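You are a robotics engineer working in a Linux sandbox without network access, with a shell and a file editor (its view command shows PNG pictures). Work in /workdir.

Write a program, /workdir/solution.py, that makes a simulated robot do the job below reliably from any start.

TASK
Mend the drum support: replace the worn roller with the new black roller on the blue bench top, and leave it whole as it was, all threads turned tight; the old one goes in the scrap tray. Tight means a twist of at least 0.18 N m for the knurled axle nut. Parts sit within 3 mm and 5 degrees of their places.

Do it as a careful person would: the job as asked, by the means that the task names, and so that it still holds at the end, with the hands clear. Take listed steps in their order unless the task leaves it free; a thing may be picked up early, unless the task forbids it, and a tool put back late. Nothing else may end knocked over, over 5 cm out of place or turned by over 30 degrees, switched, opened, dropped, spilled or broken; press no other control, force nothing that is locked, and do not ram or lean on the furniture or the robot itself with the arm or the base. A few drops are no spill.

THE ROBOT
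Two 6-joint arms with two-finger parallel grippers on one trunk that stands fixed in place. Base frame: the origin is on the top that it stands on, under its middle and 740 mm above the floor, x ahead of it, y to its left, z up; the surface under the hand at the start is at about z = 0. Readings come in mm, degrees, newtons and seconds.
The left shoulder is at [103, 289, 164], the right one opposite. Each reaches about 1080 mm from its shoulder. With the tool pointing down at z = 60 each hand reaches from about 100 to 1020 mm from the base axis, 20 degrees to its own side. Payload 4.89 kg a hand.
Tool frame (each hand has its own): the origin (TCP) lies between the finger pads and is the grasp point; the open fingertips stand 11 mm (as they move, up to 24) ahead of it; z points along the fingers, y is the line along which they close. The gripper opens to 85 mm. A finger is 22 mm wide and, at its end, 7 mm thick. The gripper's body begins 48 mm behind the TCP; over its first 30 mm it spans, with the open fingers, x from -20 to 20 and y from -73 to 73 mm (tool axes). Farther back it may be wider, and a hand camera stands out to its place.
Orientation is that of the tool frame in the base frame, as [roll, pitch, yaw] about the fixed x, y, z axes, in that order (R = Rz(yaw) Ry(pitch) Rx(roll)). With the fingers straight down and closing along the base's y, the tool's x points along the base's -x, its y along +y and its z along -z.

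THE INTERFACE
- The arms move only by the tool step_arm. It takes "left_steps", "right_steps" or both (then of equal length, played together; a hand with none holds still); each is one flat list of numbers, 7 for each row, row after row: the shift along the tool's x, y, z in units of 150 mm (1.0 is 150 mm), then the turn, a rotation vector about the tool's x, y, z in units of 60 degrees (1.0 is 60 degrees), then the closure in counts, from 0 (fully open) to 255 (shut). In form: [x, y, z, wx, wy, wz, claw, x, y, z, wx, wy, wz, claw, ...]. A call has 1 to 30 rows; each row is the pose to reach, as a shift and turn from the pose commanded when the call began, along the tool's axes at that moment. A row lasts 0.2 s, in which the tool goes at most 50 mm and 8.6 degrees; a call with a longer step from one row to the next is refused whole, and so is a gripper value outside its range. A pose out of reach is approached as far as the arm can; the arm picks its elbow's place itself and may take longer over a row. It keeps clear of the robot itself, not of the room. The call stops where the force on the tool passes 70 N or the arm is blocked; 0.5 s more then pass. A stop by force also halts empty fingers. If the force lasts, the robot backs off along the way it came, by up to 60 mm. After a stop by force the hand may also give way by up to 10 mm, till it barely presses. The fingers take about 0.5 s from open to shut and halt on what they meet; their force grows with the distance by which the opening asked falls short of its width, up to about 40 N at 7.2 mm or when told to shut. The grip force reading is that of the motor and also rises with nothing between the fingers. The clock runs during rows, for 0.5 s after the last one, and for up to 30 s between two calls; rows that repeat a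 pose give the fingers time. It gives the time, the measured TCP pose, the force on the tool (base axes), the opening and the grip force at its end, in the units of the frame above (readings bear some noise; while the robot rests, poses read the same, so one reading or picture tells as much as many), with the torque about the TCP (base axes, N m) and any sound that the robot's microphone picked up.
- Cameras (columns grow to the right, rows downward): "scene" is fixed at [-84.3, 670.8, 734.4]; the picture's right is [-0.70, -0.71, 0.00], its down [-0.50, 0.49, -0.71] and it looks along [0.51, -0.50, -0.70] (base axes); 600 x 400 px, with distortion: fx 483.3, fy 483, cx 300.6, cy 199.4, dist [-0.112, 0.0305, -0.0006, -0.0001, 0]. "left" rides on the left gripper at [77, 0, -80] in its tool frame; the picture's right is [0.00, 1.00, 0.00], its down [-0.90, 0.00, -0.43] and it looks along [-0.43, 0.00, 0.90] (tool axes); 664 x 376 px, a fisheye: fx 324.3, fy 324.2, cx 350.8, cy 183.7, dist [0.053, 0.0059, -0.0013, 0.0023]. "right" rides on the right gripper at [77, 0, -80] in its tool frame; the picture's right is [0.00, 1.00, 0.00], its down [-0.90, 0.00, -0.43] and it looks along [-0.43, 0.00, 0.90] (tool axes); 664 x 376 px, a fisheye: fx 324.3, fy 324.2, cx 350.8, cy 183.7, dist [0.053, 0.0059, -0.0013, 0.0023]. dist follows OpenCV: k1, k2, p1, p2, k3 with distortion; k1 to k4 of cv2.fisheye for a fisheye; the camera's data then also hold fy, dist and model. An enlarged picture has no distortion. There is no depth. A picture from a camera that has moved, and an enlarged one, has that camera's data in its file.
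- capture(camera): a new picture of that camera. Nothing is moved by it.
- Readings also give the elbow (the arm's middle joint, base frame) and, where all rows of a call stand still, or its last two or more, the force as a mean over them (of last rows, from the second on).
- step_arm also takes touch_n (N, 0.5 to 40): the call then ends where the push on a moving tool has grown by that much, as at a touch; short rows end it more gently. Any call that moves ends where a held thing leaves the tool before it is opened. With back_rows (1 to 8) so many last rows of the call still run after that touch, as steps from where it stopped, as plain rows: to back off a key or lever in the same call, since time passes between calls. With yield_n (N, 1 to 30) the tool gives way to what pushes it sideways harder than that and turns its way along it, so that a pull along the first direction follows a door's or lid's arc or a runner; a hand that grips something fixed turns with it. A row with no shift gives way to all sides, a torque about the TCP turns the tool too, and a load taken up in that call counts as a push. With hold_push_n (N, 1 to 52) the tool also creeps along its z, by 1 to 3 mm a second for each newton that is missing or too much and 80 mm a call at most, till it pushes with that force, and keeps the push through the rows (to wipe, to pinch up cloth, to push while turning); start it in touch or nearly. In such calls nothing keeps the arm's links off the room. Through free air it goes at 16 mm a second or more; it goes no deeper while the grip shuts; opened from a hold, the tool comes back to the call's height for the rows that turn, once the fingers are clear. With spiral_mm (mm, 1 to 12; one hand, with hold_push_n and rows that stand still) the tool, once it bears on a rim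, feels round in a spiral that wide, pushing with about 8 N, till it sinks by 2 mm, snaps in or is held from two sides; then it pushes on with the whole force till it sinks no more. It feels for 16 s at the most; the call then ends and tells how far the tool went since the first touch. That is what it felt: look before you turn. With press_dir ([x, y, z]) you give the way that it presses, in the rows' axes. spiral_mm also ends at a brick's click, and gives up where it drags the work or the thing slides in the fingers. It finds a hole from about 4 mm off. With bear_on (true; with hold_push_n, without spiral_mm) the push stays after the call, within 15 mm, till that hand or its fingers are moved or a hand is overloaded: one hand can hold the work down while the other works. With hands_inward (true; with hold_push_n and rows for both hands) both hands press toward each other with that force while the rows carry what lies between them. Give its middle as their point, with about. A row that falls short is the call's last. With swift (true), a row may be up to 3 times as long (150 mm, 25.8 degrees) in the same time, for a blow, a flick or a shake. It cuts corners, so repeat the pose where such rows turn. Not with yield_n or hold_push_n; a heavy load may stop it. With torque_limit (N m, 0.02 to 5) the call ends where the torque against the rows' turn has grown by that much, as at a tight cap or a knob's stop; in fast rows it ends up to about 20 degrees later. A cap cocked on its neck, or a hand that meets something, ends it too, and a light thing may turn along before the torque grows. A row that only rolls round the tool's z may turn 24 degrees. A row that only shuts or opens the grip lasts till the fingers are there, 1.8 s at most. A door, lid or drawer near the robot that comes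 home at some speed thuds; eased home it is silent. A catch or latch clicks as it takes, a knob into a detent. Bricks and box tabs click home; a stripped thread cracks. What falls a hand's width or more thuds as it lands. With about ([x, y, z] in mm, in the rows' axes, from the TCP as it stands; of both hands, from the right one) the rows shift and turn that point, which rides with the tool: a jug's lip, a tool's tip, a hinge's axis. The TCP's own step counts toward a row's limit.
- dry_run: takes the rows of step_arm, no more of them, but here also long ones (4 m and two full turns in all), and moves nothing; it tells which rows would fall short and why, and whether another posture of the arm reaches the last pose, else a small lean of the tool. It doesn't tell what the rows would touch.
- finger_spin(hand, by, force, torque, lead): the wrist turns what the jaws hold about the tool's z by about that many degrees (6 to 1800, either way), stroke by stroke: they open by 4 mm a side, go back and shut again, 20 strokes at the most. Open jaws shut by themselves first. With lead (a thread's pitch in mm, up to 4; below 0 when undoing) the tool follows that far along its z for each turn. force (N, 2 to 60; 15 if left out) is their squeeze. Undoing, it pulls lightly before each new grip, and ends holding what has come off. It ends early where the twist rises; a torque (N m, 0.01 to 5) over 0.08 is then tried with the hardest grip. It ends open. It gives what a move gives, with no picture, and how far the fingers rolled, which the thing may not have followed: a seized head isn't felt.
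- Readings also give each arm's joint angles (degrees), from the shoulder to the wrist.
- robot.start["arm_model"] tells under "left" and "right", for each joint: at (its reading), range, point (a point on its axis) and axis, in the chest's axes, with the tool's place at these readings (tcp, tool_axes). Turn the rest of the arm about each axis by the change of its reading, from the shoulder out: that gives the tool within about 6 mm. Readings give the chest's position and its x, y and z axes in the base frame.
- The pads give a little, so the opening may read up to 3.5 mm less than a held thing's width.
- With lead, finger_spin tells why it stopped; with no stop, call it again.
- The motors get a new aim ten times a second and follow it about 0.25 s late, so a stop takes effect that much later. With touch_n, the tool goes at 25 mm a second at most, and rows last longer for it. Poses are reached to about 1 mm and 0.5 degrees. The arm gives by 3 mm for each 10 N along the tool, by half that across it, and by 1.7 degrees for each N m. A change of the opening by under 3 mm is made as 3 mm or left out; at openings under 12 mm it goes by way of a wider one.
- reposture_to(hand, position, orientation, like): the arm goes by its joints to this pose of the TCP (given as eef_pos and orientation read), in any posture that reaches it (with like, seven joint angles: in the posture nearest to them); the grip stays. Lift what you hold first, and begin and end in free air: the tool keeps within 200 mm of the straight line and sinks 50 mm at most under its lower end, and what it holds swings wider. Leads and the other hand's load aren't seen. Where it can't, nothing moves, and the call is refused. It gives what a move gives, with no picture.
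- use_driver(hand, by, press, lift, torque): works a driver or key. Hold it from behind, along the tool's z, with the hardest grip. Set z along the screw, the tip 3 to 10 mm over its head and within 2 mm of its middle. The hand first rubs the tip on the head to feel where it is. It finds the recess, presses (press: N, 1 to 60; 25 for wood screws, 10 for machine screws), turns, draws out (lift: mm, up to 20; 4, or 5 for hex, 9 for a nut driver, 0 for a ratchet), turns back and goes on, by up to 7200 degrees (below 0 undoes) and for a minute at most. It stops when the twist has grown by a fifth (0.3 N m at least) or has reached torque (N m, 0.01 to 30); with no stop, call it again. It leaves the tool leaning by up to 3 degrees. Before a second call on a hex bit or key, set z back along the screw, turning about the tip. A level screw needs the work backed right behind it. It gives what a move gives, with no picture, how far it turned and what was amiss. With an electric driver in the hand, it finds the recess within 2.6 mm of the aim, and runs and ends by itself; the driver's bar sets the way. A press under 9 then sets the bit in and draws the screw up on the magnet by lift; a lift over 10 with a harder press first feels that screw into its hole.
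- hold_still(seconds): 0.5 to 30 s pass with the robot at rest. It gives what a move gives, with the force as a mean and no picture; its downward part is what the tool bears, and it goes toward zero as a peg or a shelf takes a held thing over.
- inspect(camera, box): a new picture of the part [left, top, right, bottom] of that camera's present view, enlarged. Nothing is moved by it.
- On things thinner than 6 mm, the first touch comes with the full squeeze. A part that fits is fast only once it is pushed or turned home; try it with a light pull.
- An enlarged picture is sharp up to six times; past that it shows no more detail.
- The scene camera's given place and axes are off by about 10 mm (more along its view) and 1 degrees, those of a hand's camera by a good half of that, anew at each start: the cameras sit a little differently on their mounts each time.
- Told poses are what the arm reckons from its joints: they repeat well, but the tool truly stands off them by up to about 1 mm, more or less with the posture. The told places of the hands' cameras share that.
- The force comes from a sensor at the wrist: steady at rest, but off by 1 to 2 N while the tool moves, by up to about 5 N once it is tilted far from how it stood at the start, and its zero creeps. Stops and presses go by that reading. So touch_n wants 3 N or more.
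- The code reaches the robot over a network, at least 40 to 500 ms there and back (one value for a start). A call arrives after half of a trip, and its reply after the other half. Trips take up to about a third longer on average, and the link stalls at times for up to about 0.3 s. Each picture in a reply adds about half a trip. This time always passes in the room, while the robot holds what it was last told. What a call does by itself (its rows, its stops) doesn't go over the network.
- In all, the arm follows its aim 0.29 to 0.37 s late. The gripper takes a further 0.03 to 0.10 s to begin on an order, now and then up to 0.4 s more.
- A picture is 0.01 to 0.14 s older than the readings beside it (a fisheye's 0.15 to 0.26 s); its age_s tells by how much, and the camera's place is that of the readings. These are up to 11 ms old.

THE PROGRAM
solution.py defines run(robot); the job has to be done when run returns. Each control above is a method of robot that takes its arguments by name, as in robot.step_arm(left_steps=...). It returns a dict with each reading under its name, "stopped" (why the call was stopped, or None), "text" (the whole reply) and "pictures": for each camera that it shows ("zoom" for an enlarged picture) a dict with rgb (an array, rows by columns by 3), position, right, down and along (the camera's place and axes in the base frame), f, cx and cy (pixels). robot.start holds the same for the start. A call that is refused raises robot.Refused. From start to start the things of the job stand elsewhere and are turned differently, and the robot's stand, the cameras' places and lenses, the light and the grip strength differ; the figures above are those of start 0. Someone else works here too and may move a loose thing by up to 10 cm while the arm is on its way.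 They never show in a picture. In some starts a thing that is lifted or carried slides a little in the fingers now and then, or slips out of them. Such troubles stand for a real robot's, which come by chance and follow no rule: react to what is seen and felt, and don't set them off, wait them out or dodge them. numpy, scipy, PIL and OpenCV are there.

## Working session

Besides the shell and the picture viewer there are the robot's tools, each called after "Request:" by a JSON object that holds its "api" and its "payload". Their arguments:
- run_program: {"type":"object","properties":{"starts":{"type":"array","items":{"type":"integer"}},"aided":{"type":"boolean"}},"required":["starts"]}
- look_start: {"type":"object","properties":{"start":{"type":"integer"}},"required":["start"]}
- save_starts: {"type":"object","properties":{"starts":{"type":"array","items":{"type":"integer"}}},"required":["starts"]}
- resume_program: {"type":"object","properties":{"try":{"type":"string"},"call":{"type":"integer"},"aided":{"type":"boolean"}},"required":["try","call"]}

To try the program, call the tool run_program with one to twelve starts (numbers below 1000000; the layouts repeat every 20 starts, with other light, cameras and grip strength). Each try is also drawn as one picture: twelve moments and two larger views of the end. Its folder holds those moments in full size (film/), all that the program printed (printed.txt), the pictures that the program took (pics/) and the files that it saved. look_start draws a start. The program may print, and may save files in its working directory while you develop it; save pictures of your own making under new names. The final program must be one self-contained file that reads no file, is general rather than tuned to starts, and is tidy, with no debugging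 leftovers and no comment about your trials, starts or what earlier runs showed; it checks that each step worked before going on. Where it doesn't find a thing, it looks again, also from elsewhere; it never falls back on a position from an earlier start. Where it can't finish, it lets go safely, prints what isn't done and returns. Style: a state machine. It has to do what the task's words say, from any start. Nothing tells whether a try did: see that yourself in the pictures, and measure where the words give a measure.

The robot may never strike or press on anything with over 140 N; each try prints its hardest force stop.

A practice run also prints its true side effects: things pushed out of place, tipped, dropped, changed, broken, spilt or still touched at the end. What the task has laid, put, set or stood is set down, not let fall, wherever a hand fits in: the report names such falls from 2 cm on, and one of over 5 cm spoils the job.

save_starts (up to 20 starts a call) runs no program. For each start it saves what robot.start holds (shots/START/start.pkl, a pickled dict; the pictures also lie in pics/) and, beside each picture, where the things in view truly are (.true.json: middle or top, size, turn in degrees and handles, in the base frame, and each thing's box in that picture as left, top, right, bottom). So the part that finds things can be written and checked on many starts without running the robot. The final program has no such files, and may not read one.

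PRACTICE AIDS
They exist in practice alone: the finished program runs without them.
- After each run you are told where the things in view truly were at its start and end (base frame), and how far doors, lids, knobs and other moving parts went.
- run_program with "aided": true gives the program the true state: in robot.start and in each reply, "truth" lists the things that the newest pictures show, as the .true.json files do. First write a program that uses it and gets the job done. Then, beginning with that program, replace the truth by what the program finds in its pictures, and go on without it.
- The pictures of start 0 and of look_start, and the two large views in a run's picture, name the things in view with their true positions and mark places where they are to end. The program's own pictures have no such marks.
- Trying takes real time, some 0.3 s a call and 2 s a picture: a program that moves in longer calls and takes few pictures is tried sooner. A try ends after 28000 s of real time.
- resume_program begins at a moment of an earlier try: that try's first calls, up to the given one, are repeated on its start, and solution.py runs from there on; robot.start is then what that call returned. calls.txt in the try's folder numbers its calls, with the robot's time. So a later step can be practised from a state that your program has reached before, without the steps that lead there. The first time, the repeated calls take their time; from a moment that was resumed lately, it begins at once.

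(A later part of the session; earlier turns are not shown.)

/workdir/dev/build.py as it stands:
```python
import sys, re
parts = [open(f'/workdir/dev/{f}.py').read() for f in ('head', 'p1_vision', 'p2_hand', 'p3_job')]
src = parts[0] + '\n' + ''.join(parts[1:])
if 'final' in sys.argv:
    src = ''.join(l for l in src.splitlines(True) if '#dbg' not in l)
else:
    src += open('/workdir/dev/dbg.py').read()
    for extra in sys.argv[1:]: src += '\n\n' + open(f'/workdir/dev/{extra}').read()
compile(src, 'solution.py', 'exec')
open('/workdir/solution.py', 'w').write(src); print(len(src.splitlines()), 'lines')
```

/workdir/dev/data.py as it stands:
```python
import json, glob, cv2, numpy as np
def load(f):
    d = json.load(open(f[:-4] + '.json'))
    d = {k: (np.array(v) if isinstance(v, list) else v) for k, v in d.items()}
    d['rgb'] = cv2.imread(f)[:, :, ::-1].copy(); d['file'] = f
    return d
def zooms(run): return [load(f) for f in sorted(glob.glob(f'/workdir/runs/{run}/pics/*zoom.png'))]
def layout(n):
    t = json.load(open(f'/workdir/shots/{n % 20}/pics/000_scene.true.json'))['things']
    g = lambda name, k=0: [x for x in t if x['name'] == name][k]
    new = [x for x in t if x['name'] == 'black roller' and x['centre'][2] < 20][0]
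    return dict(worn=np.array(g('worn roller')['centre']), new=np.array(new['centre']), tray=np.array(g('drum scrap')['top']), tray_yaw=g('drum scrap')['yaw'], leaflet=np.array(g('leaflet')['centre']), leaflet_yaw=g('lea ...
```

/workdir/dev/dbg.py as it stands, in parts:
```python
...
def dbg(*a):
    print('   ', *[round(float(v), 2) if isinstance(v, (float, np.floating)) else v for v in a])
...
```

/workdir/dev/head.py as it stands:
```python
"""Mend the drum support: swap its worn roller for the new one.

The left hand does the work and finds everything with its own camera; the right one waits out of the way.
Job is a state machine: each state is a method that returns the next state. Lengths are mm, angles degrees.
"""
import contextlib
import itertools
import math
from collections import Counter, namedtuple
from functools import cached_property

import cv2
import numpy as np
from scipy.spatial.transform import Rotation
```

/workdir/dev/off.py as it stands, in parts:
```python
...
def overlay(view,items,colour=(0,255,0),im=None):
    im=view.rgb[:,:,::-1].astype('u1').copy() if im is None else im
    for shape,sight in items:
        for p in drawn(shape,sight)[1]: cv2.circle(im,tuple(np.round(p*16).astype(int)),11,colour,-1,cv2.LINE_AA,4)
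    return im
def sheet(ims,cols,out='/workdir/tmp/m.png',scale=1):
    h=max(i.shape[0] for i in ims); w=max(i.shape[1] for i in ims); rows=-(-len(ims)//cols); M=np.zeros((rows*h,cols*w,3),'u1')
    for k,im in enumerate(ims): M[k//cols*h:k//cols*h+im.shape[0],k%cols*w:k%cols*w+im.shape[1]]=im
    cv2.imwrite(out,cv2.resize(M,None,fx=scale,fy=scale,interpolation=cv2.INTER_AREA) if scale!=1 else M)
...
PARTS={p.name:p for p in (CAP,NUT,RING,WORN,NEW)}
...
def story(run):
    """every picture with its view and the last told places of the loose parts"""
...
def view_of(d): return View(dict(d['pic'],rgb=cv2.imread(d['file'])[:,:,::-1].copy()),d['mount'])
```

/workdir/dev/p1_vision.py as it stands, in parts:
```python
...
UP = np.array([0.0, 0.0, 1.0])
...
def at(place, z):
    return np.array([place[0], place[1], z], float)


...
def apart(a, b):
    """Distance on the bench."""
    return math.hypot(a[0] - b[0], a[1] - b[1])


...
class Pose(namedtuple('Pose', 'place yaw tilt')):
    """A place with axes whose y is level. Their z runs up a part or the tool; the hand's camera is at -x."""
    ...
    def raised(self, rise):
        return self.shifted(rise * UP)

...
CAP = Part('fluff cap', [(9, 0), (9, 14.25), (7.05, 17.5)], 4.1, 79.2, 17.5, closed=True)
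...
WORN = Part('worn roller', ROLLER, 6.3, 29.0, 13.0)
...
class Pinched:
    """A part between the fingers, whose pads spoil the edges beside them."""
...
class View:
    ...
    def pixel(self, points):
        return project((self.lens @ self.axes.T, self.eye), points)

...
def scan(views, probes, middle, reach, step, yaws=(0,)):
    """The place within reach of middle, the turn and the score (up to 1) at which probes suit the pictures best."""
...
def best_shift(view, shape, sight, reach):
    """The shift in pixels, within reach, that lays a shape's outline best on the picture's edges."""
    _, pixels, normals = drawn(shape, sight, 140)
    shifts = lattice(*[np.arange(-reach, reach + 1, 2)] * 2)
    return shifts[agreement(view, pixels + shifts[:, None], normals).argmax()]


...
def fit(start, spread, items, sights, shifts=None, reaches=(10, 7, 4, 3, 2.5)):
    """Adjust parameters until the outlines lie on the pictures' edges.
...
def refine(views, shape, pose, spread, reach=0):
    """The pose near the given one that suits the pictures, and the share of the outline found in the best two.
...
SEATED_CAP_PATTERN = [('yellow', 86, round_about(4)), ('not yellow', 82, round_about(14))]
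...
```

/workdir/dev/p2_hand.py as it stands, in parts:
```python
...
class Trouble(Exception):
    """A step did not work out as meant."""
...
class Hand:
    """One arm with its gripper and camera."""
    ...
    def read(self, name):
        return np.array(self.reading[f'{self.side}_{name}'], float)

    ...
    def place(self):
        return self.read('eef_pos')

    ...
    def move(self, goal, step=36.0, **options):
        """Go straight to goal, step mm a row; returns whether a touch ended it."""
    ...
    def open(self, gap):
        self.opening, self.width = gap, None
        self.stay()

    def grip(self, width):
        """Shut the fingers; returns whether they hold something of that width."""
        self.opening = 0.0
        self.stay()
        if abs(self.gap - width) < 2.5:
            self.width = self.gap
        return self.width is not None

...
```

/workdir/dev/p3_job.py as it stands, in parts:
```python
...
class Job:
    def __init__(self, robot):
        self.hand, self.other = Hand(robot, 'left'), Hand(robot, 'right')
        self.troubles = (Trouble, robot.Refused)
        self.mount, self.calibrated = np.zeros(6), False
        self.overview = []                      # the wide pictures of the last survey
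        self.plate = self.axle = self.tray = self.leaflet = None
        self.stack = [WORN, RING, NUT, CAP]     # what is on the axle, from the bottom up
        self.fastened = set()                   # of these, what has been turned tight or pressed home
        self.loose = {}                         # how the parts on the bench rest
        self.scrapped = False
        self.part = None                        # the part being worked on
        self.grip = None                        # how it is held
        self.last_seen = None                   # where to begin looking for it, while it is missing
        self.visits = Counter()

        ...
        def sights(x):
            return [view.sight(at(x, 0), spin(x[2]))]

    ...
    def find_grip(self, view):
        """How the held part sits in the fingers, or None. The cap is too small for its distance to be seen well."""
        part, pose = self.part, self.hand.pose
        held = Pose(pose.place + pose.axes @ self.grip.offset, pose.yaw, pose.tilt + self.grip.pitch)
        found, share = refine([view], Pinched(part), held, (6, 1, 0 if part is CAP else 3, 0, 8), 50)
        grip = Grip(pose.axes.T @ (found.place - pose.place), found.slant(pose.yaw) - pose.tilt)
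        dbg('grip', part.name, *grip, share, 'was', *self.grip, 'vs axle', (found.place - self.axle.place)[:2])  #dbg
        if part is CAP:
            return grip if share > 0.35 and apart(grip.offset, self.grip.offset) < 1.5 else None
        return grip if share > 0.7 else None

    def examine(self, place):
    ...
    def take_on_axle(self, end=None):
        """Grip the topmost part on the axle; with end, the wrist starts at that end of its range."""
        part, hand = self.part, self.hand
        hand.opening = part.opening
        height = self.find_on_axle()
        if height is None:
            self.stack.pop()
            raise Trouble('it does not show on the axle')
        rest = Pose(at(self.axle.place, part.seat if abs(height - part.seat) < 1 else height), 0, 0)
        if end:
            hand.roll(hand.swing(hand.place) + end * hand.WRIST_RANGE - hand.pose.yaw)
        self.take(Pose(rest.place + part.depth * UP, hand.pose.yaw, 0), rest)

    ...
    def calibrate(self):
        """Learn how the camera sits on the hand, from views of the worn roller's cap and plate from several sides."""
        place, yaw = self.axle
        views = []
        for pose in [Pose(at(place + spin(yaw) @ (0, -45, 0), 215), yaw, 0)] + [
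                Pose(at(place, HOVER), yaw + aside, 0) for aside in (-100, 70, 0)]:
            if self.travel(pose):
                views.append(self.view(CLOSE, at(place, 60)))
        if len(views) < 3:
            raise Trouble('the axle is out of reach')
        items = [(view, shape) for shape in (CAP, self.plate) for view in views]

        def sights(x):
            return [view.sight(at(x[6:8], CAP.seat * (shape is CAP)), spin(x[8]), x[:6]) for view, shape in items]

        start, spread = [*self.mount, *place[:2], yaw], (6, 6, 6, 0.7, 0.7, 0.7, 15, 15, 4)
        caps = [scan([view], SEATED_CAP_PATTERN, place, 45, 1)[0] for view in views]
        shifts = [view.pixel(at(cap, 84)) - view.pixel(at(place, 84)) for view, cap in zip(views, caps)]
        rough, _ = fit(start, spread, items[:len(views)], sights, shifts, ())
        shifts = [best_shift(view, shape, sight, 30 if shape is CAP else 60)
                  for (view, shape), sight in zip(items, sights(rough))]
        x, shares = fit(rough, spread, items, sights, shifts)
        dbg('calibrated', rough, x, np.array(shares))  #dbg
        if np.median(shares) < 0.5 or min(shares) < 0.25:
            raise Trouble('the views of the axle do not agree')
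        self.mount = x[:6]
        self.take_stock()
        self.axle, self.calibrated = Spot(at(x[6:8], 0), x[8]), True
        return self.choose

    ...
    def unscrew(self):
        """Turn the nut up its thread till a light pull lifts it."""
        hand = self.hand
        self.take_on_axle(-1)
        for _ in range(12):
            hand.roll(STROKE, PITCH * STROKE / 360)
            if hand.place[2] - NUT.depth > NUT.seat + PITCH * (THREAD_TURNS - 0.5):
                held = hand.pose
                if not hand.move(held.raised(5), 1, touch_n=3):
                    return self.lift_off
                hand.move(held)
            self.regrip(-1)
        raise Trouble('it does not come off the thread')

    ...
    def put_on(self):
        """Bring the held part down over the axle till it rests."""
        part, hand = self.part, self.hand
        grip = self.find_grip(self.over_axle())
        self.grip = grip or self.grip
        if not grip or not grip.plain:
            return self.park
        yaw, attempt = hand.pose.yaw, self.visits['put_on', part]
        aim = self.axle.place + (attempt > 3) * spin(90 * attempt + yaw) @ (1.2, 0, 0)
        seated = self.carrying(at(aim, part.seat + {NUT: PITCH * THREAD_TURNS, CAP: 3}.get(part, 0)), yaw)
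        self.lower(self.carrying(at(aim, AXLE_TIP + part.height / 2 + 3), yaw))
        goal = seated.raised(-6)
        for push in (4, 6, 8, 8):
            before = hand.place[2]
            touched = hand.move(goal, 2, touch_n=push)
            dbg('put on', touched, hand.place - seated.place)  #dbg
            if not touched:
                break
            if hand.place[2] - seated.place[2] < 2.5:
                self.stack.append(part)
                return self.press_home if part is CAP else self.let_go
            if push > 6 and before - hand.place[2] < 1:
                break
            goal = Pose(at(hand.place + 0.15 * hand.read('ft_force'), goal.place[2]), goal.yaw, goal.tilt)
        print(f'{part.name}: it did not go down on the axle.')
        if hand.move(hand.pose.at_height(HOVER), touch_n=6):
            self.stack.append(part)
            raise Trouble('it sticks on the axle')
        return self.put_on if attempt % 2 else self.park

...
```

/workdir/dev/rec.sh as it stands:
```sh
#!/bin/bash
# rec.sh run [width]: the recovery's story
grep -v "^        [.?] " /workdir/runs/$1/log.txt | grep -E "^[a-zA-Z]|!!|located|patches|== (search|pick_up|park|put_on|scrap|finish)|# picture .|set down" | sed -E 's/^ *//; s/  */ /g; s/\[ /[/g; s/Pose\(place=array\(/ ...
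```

```bash
cd /workdir/dev; python - <<'EOF'
s=open('p3_job.py').read()
old=s[s.index("        start, spread = [*self.mount"):s.index("        self.mount = x[:6]")]
new='''        start, spread = [*self.mount, *place[:2], yaw], (6, 6, 12, 0.7, 0.7, 0.7, 15, 15, 2)
        caps = [scan([view], SEATED_CAP_PATTERN, place, 45, 1)[0] for view in views]
        shifts = [view.pixel(at(cap, 84)) - view.pixel(at(place, 84)) for view, cap in zip(views, caps)]
        x, _ = fit(start, spread, items[:len(views)], sights, shifts, ())
        for _ in range(2):
            shifts = [best_shift(view, shape, sight, 30 if shape is CAP else 60)
                      for (view, shape), sight in zip(items, sights(x))]
            x, shares = fit(x, spread, items, sights, shifts)
        dbg('calibrated', x, np.array(shares))  #dbg
        if np.median(shares) < 0.5 or min(shares) < 0.25:
            raise Trouble('the views of the axle do not agree')
'''
s=s.replace(old,new)
s=s.replace('''                if not hand.move(held.raised(5), 1, touch_n=3):
                    return self.lift_off
''','''                hand.move(held.raised(5), 1, touch_n=3)
                if hand.place[2] > held.place[2] + 3:
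                    return self.lift_off
''')
old=s[s.index("        goal = seated.raised(-6)"):s.index("        print(f'{part.name}: it did not go down")]
new='''        goal = seated.raised(-6)
        for push in (4, 6, 8, 8):
            before = hand.place[2]
            touched = hand.move(goal, 2, touch_n=push)
            left = hand.place[2] - seated.place[2]
            dbg('put on', touched, hand.place - seated.place)  #dbg
            if not touched or left < 2.5 or (push > 6 and before - hand.place[2] < 1):
                break
            goal = Pose(at(hand.place + 0.15 * hand.read('ft_force'), goal.place[2]), goal.yaw, goal.tilt)
        if touched and left < (2.5 if part is CAP else 8):
            self.stack.append(part)
            return self.press_home if part is CAP else self.let_go
'''
s=s.replace(old,new)
open('p3_job.py','w').write(s)
s=open('off.py').read()
print([l for l in s.splitlines() if 'calibrated' in l])
EOF
./rec.sh 020_start83 130 | grep -v "^set down"| tail -n +8;  ./rec.sh 020_start88 130 | head -12
```

```text
["        if l.startswith('calibrated'): mount=arr(re.findall(r'\\[(.*?)\\]',l)[-2])[:6]"]
# keeper ring [201, -50, 5] y-90 t0
== scrap worn roller 207.7
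# worn roller [428, -285, 128] y-84 t22
# worn roller [434, -284, 17] y-81 t0
== pick_up new roller 222.1
new roller: it slipped out of the fingers.
# black roller [172, 26, 13] y12 t0
== search new roller 243.8
patches 172,25 172,25 171,25 173,23 174,23 174,23 174,22 174,22
located [171.8, 25.5, 12.9]), yaw=30.7, tilt=0) 0.9
== pick_up new roller 256.9
== put_on new roller 272.6
# black roller [303, 50, 126] y12 t0
== park new roller 274.3
new roller: it slipped out of the fingers.
# black roller [141, 97, 13] y11 t0
== search new roller 294
patches 142,94 142,94 143,94 143,94 143,94 143,95 143,95 140,97
located [140.6, 96.8, 12.7]), yaw=60.5, tilt=0) 0.9
== pick_up new roller 307.3
== put_on new roller 322.9
# black roller [305, 50, 126] y11 t0
== park new roller 324.8
== search new roller 338.5
# black roller [181, 49, 13] y11 t0
patches 180,49 181,48 182,47 183,47 184,46 435,-289 434,-290 435,-289
located [181.3 , 49.1, 12.7]), yaw=60.5, tilt=0) 0.9
== pick_up new roller 351.2
new roller: it slipped out of the fingers.
# black roller [184, 35, 13] y12 t0
== search new roller 374.4
patches 183,34 184,33 186,33 186,32 186,32 186,32 186,32 434,-290
located [183.9, 34.8, 12.3]), yaw=-115.8, tilt=0) 0.9
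== pick_up new roller 387.6
== put_on new roller 403.3
# black roller [303, 49, 127] y12 t0
== park new roller 405
== search new roller 419
# black roller [142, 90, 13] y12 t0
patches 141,90 143,88 144,88 143,88 144,88 143,87 144,88 435,-289
located [141.7, 89.8, 12.7]), yaw=21.2, tilt=0) 0.9
== pick_up new roller 431.7
new roller: it slipped out of the fingers.
# black roller [148, 72, 13] y13 t0
== search new roller 454.8
patches 148,72 148,71 147,71 148,71 150,70 150,70 150,70 150,70
located [148.1, 72.1, 12.7]), yaw=45.2, tilt=0) 0.9
== pick_up new roller 468.2
== put_on new roller 483.9
# black roller [304, 50, 127] y13 t0
== park new roller 485.8
== search new roller 499.9
# black roller [141, 129, 13] y13 t0
patches 140,129 139,128 142,127 143,127 142,127 143,127 142,126 274,-149
located [140.7 , 129, 12.7 ]), yaw=36.5, tilt=0.2) 0.9
== pick_up new roller 512.5
== put_on new roller 528.2
# black roller [303, 50, 128] y13 t0
== park new roller 530.3
== search new roller 544.1
patches 141,129 141,129 140,128 143,128 143,128 143,127 143,127 -17,34
located [141.2, 129.4, 12.7]), yaw=-3.7, tilt=0) 0.9
== pick_up new roller 556.7
== put_on new roller 572.6
# black roller [302, 51, 129] y12 t0
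== park new roller 574.8
== search new roller 588.6
# black roller [142, 130, 13] y12 t0
patches 141,130 141,129 143,128 143,128 144,128 144,128 144,128 144,127
located [141.6, 129.8, 12.6]), yaw=55.5, tilt=0.1) 0.9
== pick_up new roller 601.4
== put_on new roller 617.2
# black roller [302, 50, 128] y12 t0
== park new roller 619.1
== search new roller 633.4
# black roller [142, 129, 13] y12 t0
patches 140,129 141,129 141,128 143,127 143,127 3,13 3,13 276,-152
located [141.7, 129.2, 12.5]), yaw=52.4, tilt=0.1) 0.9
== pick_up new roller 646.3
== put_on new roller 662.1
# black roller [303, 51, 127] y12 t0
== park new roller 664
== search new roller 677.9
# black roller [141, 129, 13] y12 t0
patches 140,128 142,128 143,128 143,127 143,127 143,127 276,-150 434,-290
located [141.2, 129.1, 12.6]), yaw=-25.9, tilt=0) 0.9
== pick_up new roller 690.5
== put_on new roller 706.6
== park new roller 708.5
== search new roller 722.4
# black roller [141, 130, 13] y12 t0
patches 141,128 141,128 141,127 141,127 139,129 141,127 138,129 141,127
located [141.1 , 130, 12.6]), yaw=15.6, tilt=0) 0.9
== pick_up new roller 735.3
== put_on new roller 751.1
# black roller [301, 50, 29] y12 t0
== pick_up keeper ring 770.6
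== put_on keeper ring 782.6
keeper ring: it slipped out of the fingers.
# keeper ring [255, -95, 9] y-103 t163
== search keeper ring 791.5
located [326.2, 70.1, 24.2]), yaw=-140.4, tilt=90.6) 0.4
patches 251,-97 251,-97 250,-97 251,-97 251,-97 251,-97 250,-97 250,-97
located [254.2, -94.9 , 8]), yaw=-178.5, tilt=16.6) 1
== pick_up keeper ring 820.7
== park keeper ring 835.6
== search keeper ring 849.1
# keeper ring [203, 49, 5] y-90 t180
patches 201,48 201,48 201,48 201,48 201,48 201,48 201,47 201,47
located [202.5, 48.5, 3.6]), yaw=178.2, tilt=0.4) 0.9
== pick_up keeper ring 861.9
== put_on keeper ring 877.4
# keeper ring [301, 50, 119] y-90 t180
# keeper ring [301, 50, 48] y-90 t180
== pick_up knurled nut 892.4
== put_on knurled nut 904.8
# knurled axle nut [302, 50, 121] y-67 t0
# knurled axle nut [301, 50, 67] y-67 t0
# black roller [301, 51, 29] y12 t0; keeper ring [302, 51, 48] y-90 t180; 
== pick_up fluff cap 996.7
== put_on fluff cap 1008.6
# fluff cap [303, 51, 122] y-90 t0
== finish fluff cap 1021.6
The drum support is mended.
# black roller [363, 242, 13] y-100 t0; worn roller [352, 50, 29] y-90 t0; 
== park fluff cap 44
set down [0.8 -0.1 0.2]
# fluff cap [253, 50, 9] y-90 t0
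== park knurled nut 146.8
knurled nut: it slipped out of the fingers.
# knurled axle nut [315, 169, 8] y-72 t0; worn roller [351, 50, 29] y-90 t0; 
== search knurled nut 160.3
patches 315,169 315,169
located [315.6, 169.1, 6.9]), yaw=-55, tilt=0.2) 0.9
== park keeper ring 196.5
set down [-0.3 0 -0.2 ]
```

```bash
cd /workdir/dev; grep -E "^ +grip" ../runs/020_start83/log.txt | sed 's/  */ /g' | cut -c1-130; grep -hE "^ +grip" ../runs/020*/log.txt ../runs/019*/log.txt | sed -E 's/^ +grip ([a-z]+ [a-z]+) \[[^]]*\] [-0-9.]+ ([0-9.]+) .*/\1 \2/' | sort | awk '{a[$1" "$2]=a[$1" "$2]" "$3} END{for(k in a)print k,a[k]}'; python - <<'EOF'
from off import *
ds=[d for d in story('020_start83') if d['state'].startswith('put_on')]
ims=[]
for d in ds[:2]+ds[-4:]:
    v=view_of(d); part=next(p for n,p in PARTS.items() if n in d['state'])
    R=Rotation.from_euler('xyz',d['o'],degrees=True).as_matrix()@Hand.FLIP
    f,q=refine([v],Pinched(part),Pose(d['p']-part.depth*UP,0,0),(6,1,3,0,8),50)
    im=overlay(v,[(Pinched(part),v.sight(f.place,f.axes))]); cv2.putText(im,'%.2f'%q,(10,30),0,1,(0,255,0),2); ims.append(im)
sheet(ims,3,scale=.7)
EOF
```

```text
 grip new roller [ -0.02 0.05 -13.58] 0.12 0.68 was [ -0.22 -0.07 -13.6 ] 0.0 vs axle [ 1.97 -0.23]
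 grip new roller [ -0. -0.01 -13.79] 0.08 0.68 was [ -0.33 0.64 -13.6 ] 0.0 vs axle [ 3.75 -0.43]
 grip new roller [ 0.24 0.12 -12.99] -0.05 0.69 was [ -0.06 0.1 -12.9 ] 0.0 vs axle [ 2.16 -0.72]
 grip new roller [ 0. -0.12 -13.44] 0.1 0.69 was [ -0.06 0.36 -13.1 ] 0.0 vs axle [ 2.63 -0.03]
 grip new roller [ 1.05 -0.1 -13.47] -0.06 0.68 was [ 0.75 0.4 -13. ] 0.0 vs axle [ 1.59 -0.15]
 grip new roller [ -0.1 -0.08 -13.19] 0.09 0.68 was [ -0.45 -0.05 -12.9 ] 0.0 vs axle [0.64 0.51]
 grip new roller [ 0.33 -0.09 -13.44] 0.11 0.67 was [ -0.06 0.42 -13.3 ] 0.0 vs axle [ 1.38 -0.08]
 grip new roller [ 0.53 -0.11 -13.73] 0.1 0.68 was [ 0.11 0.29 -13.5 ] 0.0 vs axle [1.63 0.51]
 grip new roller [ 0.44 -0.03 -13.56] 0.07 0.69 was [ 0.14 -0.32 -13.3 ] 0.0 vs axle [1.84 1.21]
 grip new roller [ 0.36 -0.07 -13.42] 0.09 0.7 was [ 0.06 -0.27 -13.1 ] 0.0 vs axle [1.09 0.08]
 grip keeper ring [ -0.07 -0.21 -20.82] 0.24 0.99 was [ -0.6 0.57 -20.7 ] 0.0 vs axle [-0.07 -0.1 ]
 grip knurled nut [ 0.61 -0.23 -19.68] -0.04 0.78 was [ -0.11 0.43 -19.3 ] 0.0 vs axle [ 1.29 -0.03]
 grip fluff cap [ 0.42 0.05 -17.75] -0.58 0.59 was [ 0.25 0.12 -17.75] 0.0 vs axle [1.01 0.18]
knurled nut  0.78 0.84 0.84 0.84 0.85 0.85 0.87 0.87 0.87 0.87 0.88 0.89 0.92 0.92 0.93
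new roller  0.67 0.68 0.68 0.68 0.68 0.68 0.69 0.69 0.69 0.7 0.83 0.85 0.85 0.86 0.86 0.88 0.89 0.9 0.91 0.92 0.92 0.93 0.94 0.94 0.95 0.98
keeper ring  0.98 0.99 0.99 0.99 1.0 1.0 1.0 1.0 1.0 1.0 1.0 1.0 1.0 1.0 1.0 1.0
fluff cap  0.49 0.5 0.5 0.52 0.52 0.53 0.53 0.56 0.56 0.56 0.56 0.57 0.58 0.59 0.63
```

View /workdir/tmp/m.png

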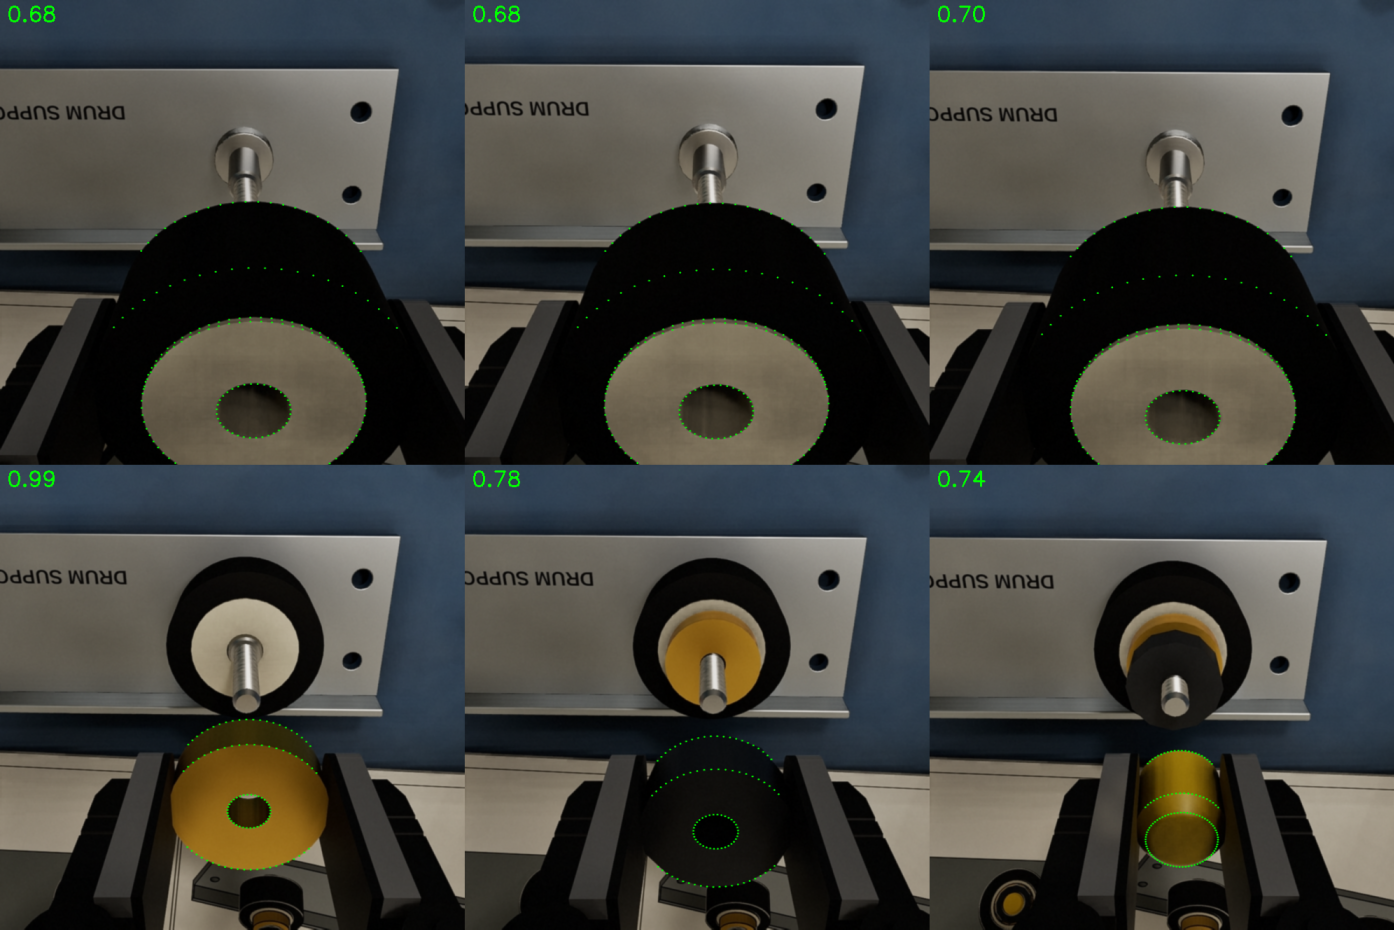

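```bash
cd /workdir/dev; python - <<'EOF'
s=open('p3_job.py').read()
s=s.replace('''        if part is CAP:
            return grip if share > 0.35 and apart(grip.offset, self.grip.offset) < 1.5 else None
        return grip if share > 0.7 else None
''','''        as_taken = apart(grip.offset, self.grip.offset) < 1.5 and abs(grip.pitch - self.grip.pitch) < 3
        return grip if share > (0.35 if as_taken else 0.65) else None
''')
s=s.replace('''        self.stack.pop()
        return self.choose

    def park''','''        self.stack.pop()
        return self.scrap if self.part is WORN else self.park

    def park''')
open('p3_job.py','w').write(s)
EOF
for k in standing "on axle"; do echo $k; grep -hE "^ +$k" ../runs/020*/log.txt ../runs/019*/log.txt ../runs/016*/log.txt | sed -E "s/^ +$k ([a-z]+ [a-z]+) .* ([0-9.]+)$/\1 \2/" | sort | awk '{n[$1]++; if(n[$1]<=14)a[$1]=a[$1]" "$3} END{for(k in a)print k,n[k],a[k]}'; done; for k in plate bracket leaflet "new roller \[" ; do echo -n "$k: "; grep -hE "^ +$k" ../runs/020*/log.txt ../runs/019*/log.txt ../runs/016*/log.txt | awk '{print $NF}' | sort -n | head -8 | tr '\n' ' '; echo; done; for r in ../runs/020*; do grep -E "^ +tray" $r/log.txt | awk '{printf "%s ",$NF}'; echo; done
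```

```text
standing
new 52  0.92 0.94 0.94 0.95 0.96 0.96 0.96 0.96 0.97 0.97 0.97 0.98 0.98 0.98
fluff 22  0.65 0.68 0.69 0.69 0.7 0.7 0.71 0.71 0.72 0.72 0.72 0.73 0.74 0.74
knurled 24  0.72 0.78 0.94 0.95 0.95 0.95 0.96 0.96 0.96 0.96 0.96 0.96 0.97 0.97
worn 28  0.94 0.94 0.96 0.97 0.97 0.97 0.97 0.97 0.97 0.97 0.97 0.97 0.97 0.97
keeper 31  0.88 0.92 0.93 0.93 0.93 0.93 0.93 0.94 0.94 0.94 0.94 0.94 0.94 0.94
on axle
new 24  0.22 0.91 0.92 0.93 0.93 0.93 0.93 0.94 0.94 0.94 0.94 0.94 0.95 0.95
fluff 52  0.06 0.1 0.1 0.1 0.15 0.19 0.69 0.69 0.7 0.7 0.7 0.7 0.71 0.71
knurled 65  0.76 0.76 0.77 0.77 0.78 0.79 0.81 0.81 0.81 0.82 0.82 0.83 0.84 0.84
worn 28  0.14 0.21 0.22 0.24 0.9 0.91 0.91 0.91 0.91 0.91 0.91 0.91 0.91 0.91
keeper 48  0.23 0.74 0.75 0.77 0.77 0.77 0.78 0.78 0.79 0.79 0.79 0.8 0.81 0.82
plate: 0.78 0.78 0.81 0.81 0.82 0.83 0.86 0.87 
bracket: 0.78 0.79 0.81 0.83 0.83 0.89 0.89 0.89 
leaflet: 0.7 0.71 0.82 0.82 0.84 0.84 0.84 0.84 
new roller \[: 0.8 0.85 0.85 0.85 0.87 0.87 0.87 0.88 
0.92 0.92 0.72 
0.96 0.94 0.77 
0.91 0.94 0.75 0.6 
0.85 0.84 0.93 0.99 0.55 0.57 0.56 0.55 0.57 
0.94 0.94 0.95 0.74 0.7 
0.86 0.89 0.71 
0.94 0.94 0.93 0.74 0.6 
0.97 0.96 0.78 
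0.92 0.93 0.77 
0.91 0.91 0.74 
0.94 0.93 0.76 
0.97 0.96 0.84 0.63 
```

```bash
cd /workdir/dev; grep -n "as_taken\|self.scrap if\|def drag\|left < " p3_job.py; python build.py; grep -E "^ +tray" ../runs/020_start83/log.txt; sed -n '/def scrap/,/return self.choose/p' p3_job.py
```

```text
146:        as_taken = apart(grip.offset, self.grip.offset) < 1.5 and abs(grip.pitch - self.grip.pitch) < 3
147:        return grip if share > (0.35 if as_taken else 0.65) else None
438:            return self.scrap if self.part is WORN else self.put_on
481:        return self.scrap if self.part is WORN else self.park
539:    def drag(self):
572:            if not touched or left < 2.5 or (push > 6 and before - hand.place[2] < 1):
575:        if touched and left < (2.5 if part is CAP else 8):
1364 lines
    tray [ 433.33 -297.33    0.  ] -65.0 0.85
    tray [ 433.33 -297.33    0.  ] -65.0 0.84
    tray [ 428. -284.    0.] -65.0 0.93
    tray [ 431. -286.    0.] -66.0 0.99
    tray [ 428. -284.    0.] -65.0 0.55
    tray [ 428. -284.    0.] -65.0 0.57
    tray [ 428. -284.    0.] -65.0 0.56
    tray [ 428. -284.    0.] -65.0 0.55
    tray [ 428. -284.    0.] -65.0 0.57
    def scrap(self):
        """Stand the worn roller in the tray."""
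        pose = self.hover_for([self.carrying(at(self.tray.place, TRAY_FLOOR + WORN.lowest(slant)), yaw, slant)
                               for yaw in YAWS for slant in (0, -12, 12, -22, 22)], 60)
        if not pose:
            raise Trouble('the tray is out of reach')
        place, yaw, score = scan([self.view(WIDE)], TRAY_SIDES_PATTERN, self.tray.place, 130, 2, np.arange(-90, 90, 3))
        dbg('tray', place, yaw, score)  #dbg
        if score < 0.45 or apart(place, self.tray.place) > 15:
            raise Trouble('the tray is not where it was')
        self.set_down(pose)
        self.find_standing(WORN.resting(self.tray.place, TRAY_FLOOR))
        self.part, self.scrapped = None, True
        return self.choose
```

```bash
cd /workdir/dev; python build.py drill.py
```

```text
1391 lines
```

Request:
{"api": "run_program", "payload": {"starts": [60,61,62,68,70,74,78,79], "aided": true}}

```text
start 60: the program ran to its end; ended at 723 s after 396 calls; force stops 0; side effects: none; picture: runs/021_start60/film.png
truly, at the start (base frame, mm): black roller middle [327.0, 314.0, 13.0], turned -157.0 degrees; keeper ring middle [252.0, 150.0, 48.0], turned -90.0 degrees; black roller middle [252.0, -10.0, 29.0], turned -90.0 degrees; keeper ring middle [252.0, -10.0, 48.0], turned -90.0 degrees; knurled axle nut middle [252.0, 150.0, 60.0], turned -90.0 degrees; fluff cap middle [252.0, 150.0, 79.0], turned -90.0 degrees; knurled axle nut middle [252.0, -10.0, 60.0], turned -90.0 degrees; fluff cap middle [252.0, -10.0, 79.0], turned -90.0 degrees; worn roller middle [252.0, 150.0, 29.0], turned -90.0 degrees; drum scrap top [158.0, -222.0, 4.0], turned -60.0 degrees; leaflet middle [510.0, 183.0, 133.0], turned -89.0 degrees
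truly, at the end (base frame, mm): black roller middle [249.0, 151.0, 29.0], turned -157.0 degrees; keeper ring middle [249.0, 150.0, 48.0], turned -89.0 degrees; black roller middle [251.0, -9.0, 29.0], turned -89.0 degrees; keeper ring middle [251.0, -9.0, 48.0], turned -89.0 degrees; knurled axle nut middle [249.0, 151.0, 60.0], turned -95.0 degrees; fluff cap middle [249.0, 151.0, 79.0], turned -13.0 degrees; knurled axle nut middle [251.0, -9.0, 60.0], turned -89.0 degrees; fluff cap middle [251.0, -9.0, 79.0], turned -89.0 degrees; worn roller middle [160.0, -221.0, 17.0], turned 58.0 degrees; drum scrap top [158.0, -222.0, 4.0], turned -60.0 degrees; drum support bracket middle [252.0, 71.0, 40.0], turned -89.0 degrees; leaflet middle [510.0, 183.0, 133.0], turned -89.0 degrees
fluff cap: (drill) it was let fall.
fluff cap: it does not show on the axle.
fluff cap: (drill) it was let fall.
worn roller: (drill) it was let fall.
fluff cap: (drill) it was let fall.
The drum support is mended.

start 61: the program ran to its end; ended at 1648 s after 1647 calls; force stops 3, the hardest at 70 N; side effects: none; picture: runs/021_start61/film.png
truly, at the start (base frame, mm): black roller middle [228.0, 384.0, 13.0], turned -165.0 degrees; keeper ring middle [252.0, 150.0, 48.0], turned -90.0 degrees; black roller middle [252.0, -10.0, 29.0], turned -90.0 degrees; keeper ring middle [252.0, -10.0, 48.0], turned -90.0 degrees; knurled axle nut middle [252.0, 150.0, 60.0], turned -90.0 degrees; fluff cap middle [252.0, 150.0, 79.0], turned -90.0 degrees; knurled axle nut middle [252.0, -10.0, 60.0], turned -90.0 degrees; fluff cap middle [252.0, -10.0, 79.0], turned -90.0 degrees; worn roller middle [252.0, 150.0, 29.0], turned -90.0 degrees; drum scrap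 top [349.0, -212.0, 4.0], turned -62.0 degrees; leaflet middle [456.0, 131.0, 133.0], turned -75.0 degrees; scrap tray middle [349.0, -212.0, 14.0], turned -62.0 degrees
truly, at the end (base frame, mm): black roller middle [252.0, 150.0, 29.0], turned -166.0 degrees; keeper ring middle [252.0, 150.0, 48.0], turned -90.0 degrees; black roller middle [252.0, -10.0, 29.0], turned -90.0 degrees; keeper ring middle [252.0, -10.0, 48.0], turned -90.0 degrees; knurled axle nut middle [34.0, 65.0, 15.0], turned 62.0 degrees; fluff cap middle [152.0, 151.0, 9.0], turned -89.0 degrees; knurled axle nut middle [252.0, -10.0, 60.0], turned -90.0 degrees; fluff cap middle [252.0, -10.0, 79.0], turned -90.0 degrees; worn roller middle [348.0, -210.0, 17.0], turned -89.0 degrees; drum scrap top [349.0, -212.0, 4.0], turned -62.0 degrees; leaflet middle [456.0, 131.0, 133.0], turned -75.0 degrees
nut: the arm was held up on its way.
knurled nut: the arm was held up on its way.
knurled nut: the arm was held up on its way.
knurled nut: the arm was held up on its way.
knurled nut: the arm was held up on its way.
knurled nut: the arm was held up on its way.
knurled nut: the arm was held up on its way.
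knurled nut: the arm was held up on its way.
knurled nut: the arm was held up on its way.
knurled nut: the arm was held up on its way.
knurled nut: the arm was held up on its way.
Gave up: no headway in the step "recover". Not done: the knurled nut is not fitted, the fluff cap is not fitted.

start 62: the program ran to its end; ended at 475 s after 352 calls; force stops 0; side effects: none; picture: runs/021_start62/film.png
truly, at the start (base frame, mm): black roller middle [370.0, 249.0, 13.0], turned 89.0 degrees; keeper ring middle [352.0, 50.0, 48.0], turned -90.0 degrees; black roller middle [352.0, -110.0, 29.0], turned -90.0 degrees; keeper ring middle [352.0, -110.0, 48.0], turned -90.0 degrees; knurled axle nut middle [352.0, 50.0, 60.0], turned -90.0 degrees; fluff cap middle [352.0, 50.0, 79.0], turned -90.0 degrees; knurled axle nut middle [352.0, -110.0, 60.0], turned -90.0 degrees; fluff cap middle [352.0, -110.0, 79.0], turned -90.0 degrees; worn roller middle [352.0, 50.0, 29.0], turned -90.0 degrees; drum scrap top [226.0, -297.0, 4.0], turned -94.0 degrees; leaflet middle [596.0, -108.0, 133.0], turned -89.0 degrees; drum support bracket middle [354.0, -30.0, 40.0], turned -90.0 degrees
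truly, at the end (base frame, mm): black roller middle [370.0, 249.0, 13.0], turned 89.0 degrees; keeper ring middle [352.0, 50.0, 48.0], turned -90.0 degrees; black roller middle [352.0, -110.0, 29.0], turned -90.0 degrees; keeper ring middle [352.0, -110.0, 48.0], turned -90.0 degrees; knurled axle nut middle [352.0, 50.0, 60.0], turned -90.0 degrees; fluff cap middle [359.0, -74.0, 17.0], turned -104.0 degrees; knurled axle nut middle [352.0, -110.0, 60.0], turned -90.0 degrees; fluff cap middle [352.0, -110.0, 79.0], turned -90.0 degrees; worn roller middle [352.0, 50.0, 29.0], turned -90.0 degrees; drum scrap top [226.0, -297.0, 4.0], turned -94.0 degrees; drum support bracket middle [354.0, -30.0, 40.0], turned -90.0 degrees; leaflet middle [596.0, -108.0, 133.0], turned -89.0 degrees; scrap tray middle [226.0, -297.0, 14.0], turned -94.0 degrees
t of reach.
fluff cap: it is out of reach.
fluff cap: it is out of reach.
fluff cap: it is out of reach.
fluff cap: it is out of reach.
fluff cap: it is out of reach.
fluff cap: it is out of reach.
fluff cap: it is out of reach.
fluff cap: it is out of reach.
fluff cap: it is out of reach.
fluff cap: it is out of reach.
fluff cap: it is out of reach.
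fluff cap: it is out of reach.
Gave up: no headway in the step "recover". Not done: the new roller is not fitted, the keeper ring is not fitted, the knurled nut is not fitted, the fluff cap is not fitted, the worn roller is not in the scrap tray.

start 68: the program ran to its end; ended at 806 s after 562 calls; force stops 13, the hardest at 79 N; side effects: none; picture: runs/021_start68/film.png
truly, at the start (base frame, mm): black roller middle [363.0, 242.0, 13.0], turned -100.0 degrees; keeper ring middle [352.0, 50.0, 48.0], turned -90.0 degrees; black roller middle [352.0, -110.0, 29.0], turned -90.0 degrees; keeper ring middle [352.0, -110.0, 48.0], turned -90.0 degrees; knurled axle nut middle [352.0, 50.0, 60.0], turned -90.0 degrees; fluff cap middle [352.0, 50.0, 79.0], turned -90.0 degrees; knurled axle nut middle [352.0, -110.0, 60.0], turned -90.0 degrees; fluff cap middle [352.0, -110.0, 79.0], turned -90.0 degrees; worn roller middle [352.0, 50.0, 29.0], turned -90.0 degrees; drum scrap top [316.0, -272.0, 4.0], turned -78.0 degrees; leaflet middle [615.0, -5.0, 133.0], turned -90.0 degrees
truly, at the end (base frame, mm): black roller middle [363.0, 244.0, 13.0], turned -99.0 degrees; keeper ring middle [710.0, 545.0, 16.0], turned -135.0 degrees; black roller middle [352.0, -110.0, 29.0], turned -90.0 degrees; keeper ring middle [352.0, -110.0, 48.0], turned -90.0 degrees; knurled axle nut middle [313.0, 170.0, 8.0], turned -74.0 degrees; fluff cap middle [252.0, 51.0, 9.0], turned -86.0 degrees; knurled axle nut middle [352.0, -110.0, 60.0], turned -90.0 degrees; fluff cap middle [352.0, -110.0, 79.0], turned -90.0 degrees; worn roller middle [352.0, 50.0, 29.0], turned -90.0 degrees; drum scrap top [316.0, -272.0, 4.0], turned -78.0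 degrees
was held up on its way.
keeper ring: the arm was held up on its way.
keeper ring: the arm was held up on its way.
keeper ring: the arm was held up on its way.
keeper ring: the arm was held up on its way.
keeper ring: the arm was held up on its way.
keeper ring: the arm was held up on its way.
keeper ring: the arm was held up on its way.
keeper ring: the arm was held up on its way.
Gave up: no headway in the step "recover". Not done: the new roller is not fitted, the keeper ring is not fitted, the knurled nut is not fitted, the fluff cap is not fitted, the worn roller is not in the scrap tray.

start 70: the program ran to its end; ended at 598 s after 379 calls; force stops 0; side effects: none; picture: runs/021_start70/film.png
truly, at the start (base frame, mm): black roller middle [201.0, 124.0, 13.0], turned 75.0 degrees; keeper ring middle [352.0, 50.0, 48.0], turned -90.0 degrees; black roller middle [352.0, -110.0, 29.0], turned -90.0 degrees; keeper ring middle [352.0, -110.0, 48.0], turned -90.0 degrees; knurled axle nut middle [352.0, 50.0, 60.0], turned -90.0 degrees; fluff cap middle [352.0, 50.0, 79.0], turned -90.0 degrees; knurled axle nut middle [352.0, -110.0, 60.0], turned -90.0 degrees; fluff cap middle [352.0, -110.0, 79.0], turned -90.0 degrees; worn roller middle [352.0, 50.0, 29.0], turned -90.0 degrees; drum scrap top [355.0, -335.0, 4.0], turned -107.0 degrees; leaflet middle [584.0, 33.0, 133.0], turned -86.0 degrees; drum support bracket middle [354.0, -30.0, 40.0], turned -90.0 degrees; scrap tray middle [355.0, -335.0, 14.0], turned -107.0 degrees
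truly, at the end (base frame, mm): black roller middle [350.0, 50.0, 29.0], turned 75.0 degrees; keeper ring middle [350.0, 50.0, 48.0], turned -5.0 degrees; black roller middle [352.0, -110.0, 29.0], turned -89.0 degrees; keeper ring middle [352.0, -110.0, 48.0], turned -89.0 degrees; knurled axle nut middle [350.0, 50.0, 60.0], turned 141.0 degrees; fluff cap middle [350.0, 50.0, 79.0], turned 95.0 degrees; knurled axle nut middle [352.0, -110.0, 60.0], turned -89.0 degrees; fluff cap middle [352.0, -110.0, 79.0], turned -89.0 degrees; worn roller middle [352.0, -332.0, 17.0], turned -90.0 degrees; drum scrap top [355.0, -335.0, 4.0], turned -107.0 degrees; drum support bracket middle [353.0, -30.0, 40.0], turned -89.0 degrees; leaflet middle [584.0, 33.0, 133.0], turned -86.0 degrees
fluff cap: (drill) it was let fall.
fluff cap: it does not show on the axle.
knurled nut: (drill) it was let fall.
knurled nut: it does not show on the axle.
keeper ring: (drill) it was let fall.
keeper ring: (drill) it was let fall.
The drum support is mended.

start 74: the program ran to its end; ended at 952 s after 642 calls; force stops 0; side effects: none; picture: runs/021_start74/film.png
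truly, at the start (base frame, mm): black roller middle [393.0, 227.0, 13.0], turned -32.0 degrees; keeper ring middle [252.0, 100.0, 48.0], turned -90.0 degrees; black roller middle [252.0, -60.0, 29.0], turned -90.0 degrees; keeper ring middle [252.0, -60.0, 48.0], turned -90.0 degrees; knurled axle nut middle [252.0, 100.0, 60.0], turned -90.0 degrees; fluff cap middle [252.0, 100.0, 79.0], turned -90.0 degrees; knurled axle nut middle [252.0, -60.0, 60.0], turned -90.0 degrees; fluff cap middle [252.0, -60.0, 79.0], turned -90.0 degrees; worn roller middle [252.0, 100.0, 29.0], turned -90.0 degrees; drum scrap top [183.0, -255.0, 4.0], turned -71.0 degrees; leaflet middle [490.0, -90.0, 133.0], turned -79.0 degrees
truly, at the end (base frame, mm): black roller middle [249.0, 101.0, 29.0], turned 80.0 degrees; keeper ring middle [250.0, 101.0, 48.0], turned -89.0 degrees; black roller middle [251.0, -59.0, 29.0], turned -89.0 degrees; keeper ring middle [251.0, -59.0, 48.0], turned -89.0 degrees; knurled axle nut middle [250.0, 101.0, 60.0], turned -95.0 degrees; fluff cap middle [250.0, 101.0, 79.0], turned -158.0 degrees; knurled axle nut middle [251.0, -59.0, 60.0], turned -89.0 degrees; fluff cap middle [251.0, -59.0, 79.0], turned -89.0 degrees; worn roller middle [185.0, -251.0, 17.0], turned -105.0 degrees; drum scrap top [183.0, -255.0, 4.0], turned -71.0 degrees; drum support bracket middle [253.0, 21.0, 40.0], turned -89.0 degrees; leaflet middle [490.0, -90.0, 133.0], turned -79.0 degrees; scrap tray middle [183.0, -255.0, 14.0], turned -71.0 degrees
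fluff cap: (drill) it was let fall.
fluff cap: (drill) it was let fall.
fluff cap: it slipped out of the fingers.
new roller: (drill) it was let fall.
new roller: (drill) it was let fall.
new roller: it slipped out of the fingers.
keeper ring: it slipped out of the fingers.
The drum support is mended.

start 78: the program ran to its end; ended at 507 s after 400 calls; force stops 0; side effects: none; picture: runs/021_start78/film.png
truly, at the start (base frame, mm): black roller middle [246.0, 104.0, 13.0], turned 105.0 degrees; keeper ring middle [352.0, 100.0, 48.0], turned -90.0 degrees; black roller middle [352.0, -60.0, 29.0], turned -90.0 degrees; keeper ring middle [352.0, -60.0, 48.0], turned -90.0 degrees; knurled axle nut middle [352.0, 100.0, 60.0], turned -90.0 degrees; fluff cap middle [352.0, 100.0, 79.0], turned -90.0 degrees; knurled axle nut middle [352.0, -60.0, 60.0], turned -90.0 degrees; fluff cap middle [352.0, -60.0, 79.0], turned -90.0 degrees; worn roller middle [352.0, 100.0, 29.0], turned -90.0 degrees; drum scrap top [248.0, -243.0, 4.0], turned -95.0 degrees; leaflet middle [541.0, 57.0, 133.0], turned -87.0 degrees; drum support bracket middle [354.0, 20.0, 40.0], turned -90.0 degrees
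truly, at the end (base frame, mm): black roller middle [246.0, 104.0, 13.0], turned 105.0 degrees; keeper ring middle [352.0, 100.0, 48.0], turned -90.0 degrees; black roller middle [352.0, -60.0, 29.0], turned -90.0 degrees; keeper ring middle [352.0, -60.0, 48.0], turned -90.0 degrees; knurled axle nut middle [352.0, 100.0, 60.0], turned -90.0 degrees; fluff cap middle [249.0, 674.0, 9.0], turned 40.0 degrees; knurled axle nut middle [352.0, -60.0, 60.0], turned -90.0 degrees; fluff cap middle [352.0, -60.0, 79.0], turned -90.0 degrees; worn roller middle [352.0, 100.0, 29.0], turned -90.0 degrees; drum scrap top [248.0, -243.0, 4.0], turned -95.0 degrees; drum support bracket middle [354.0, 20.0, 40.0], turned -90.0 degrees; scrap tray middle [248.0, -243.0, 14.0], turned -95.0 degrees; leaflet middle [541.0, 57.0, 133.0], turned -87.0 degrees
fluff cap: (drill) it was let fall.
fluff cap: it does not show on the axle.
fluff cap: (drill) it was let fall.
fluff cap: (drill) it was let fall.
fluff cap: (drill) it was let fall.
fluff cap: the fingers did not find it.
Gave up: could not find the fluff cap. Not done: the new roller is not fitted, the keeper ring is not fitted, the knurled nut is not fitted, the fluff cap is not fitted, the worn roller is not in the scrap tray.

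start 79: the program ran to its end; ended at 708 s after 492 calls; force stops 0; side effects: none; picture: runs/021_start79/film.png
truly, at the start (base frame, mm): black roller middle [92.0, 241.0, 13.0], turned 144.0 degrees; keeper ring middle [252.0, 150.0, 48.0], turned -90.0 degrees; black roller middle [252.0, -10.0, 29.0], turned -90.0 degrees; keeper ring middle [252.0, -10.0, 48.0], turned -90.0 degrees; knurled axle nut middle [252.0, 150.0, 60.0], turned -90.0 degrees; fluff cap middle [252.0, 150.0, 79.0], turned -90.0 degrees; knurled axle nut middle [252.0, -10.0, 60.0], turned -90.0 degrees; fluff cap middle [252.0, -10.0, 79.0], turned -90.0 degrees; worn roller middle [252.0, 150.0, 29.0], turned -90.0 degrees; drum scrap top [157.0, -197.0, 4.0], turned -95.0 degrees; leaflet middle [494.0, -64.0, 133.0], turned -84.0 degrees; drum support bracket middle [254.0, 70.0, 40.0], turned -90.0 degrees
truly, at the end (base frame, mm): black roller middle [249.0, 150.0, 29.0], turned -170.0 degrees; keeper ring middle [250.0, 150.0, 48.0], turned -89.0 degrees; black roller middle [252.0, -10.0, 29.0], turned -89.0 degrees; keeper ring middle [252.0, -10.0, 48.0], turned -89.0 degrees; knurled axle nut middle [250.0, 150.0, 60.0], turned -96.0 degrees; fluff cap middle [250.0, 150.0, 79.0], turned 96.0 degrees; knurled axle nut middle [252.0, -10.0, 60.0], turned -89.0 degrees; fluff cap middle [252.0, -10.0, 79.0], turned -89.0 degrees; worn roller middle [156.0, -195.0, 17.0], turned -90.0 degrees; drum scrap top [157.0, -197.0, 4.0], turned -95.0 degrees; drum support bracket middle [253.0, 70.0, 40.0], turned -89.0 degrees; leaflet middle [494.0, -64.0, 133.0], turned -84.0 degrees; scrap tray middle [157.0, -197.0, 14.0], turned -95.0 degrees
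fluff cap: (drill) it was let fall.
fluff cap: it does not show on the axle.
fluff cap: (drill) it was let fall.
fluff cap: (drill) it was let fall.
fluff cap: (drill) it was let fall.
The drum support is mended.
```

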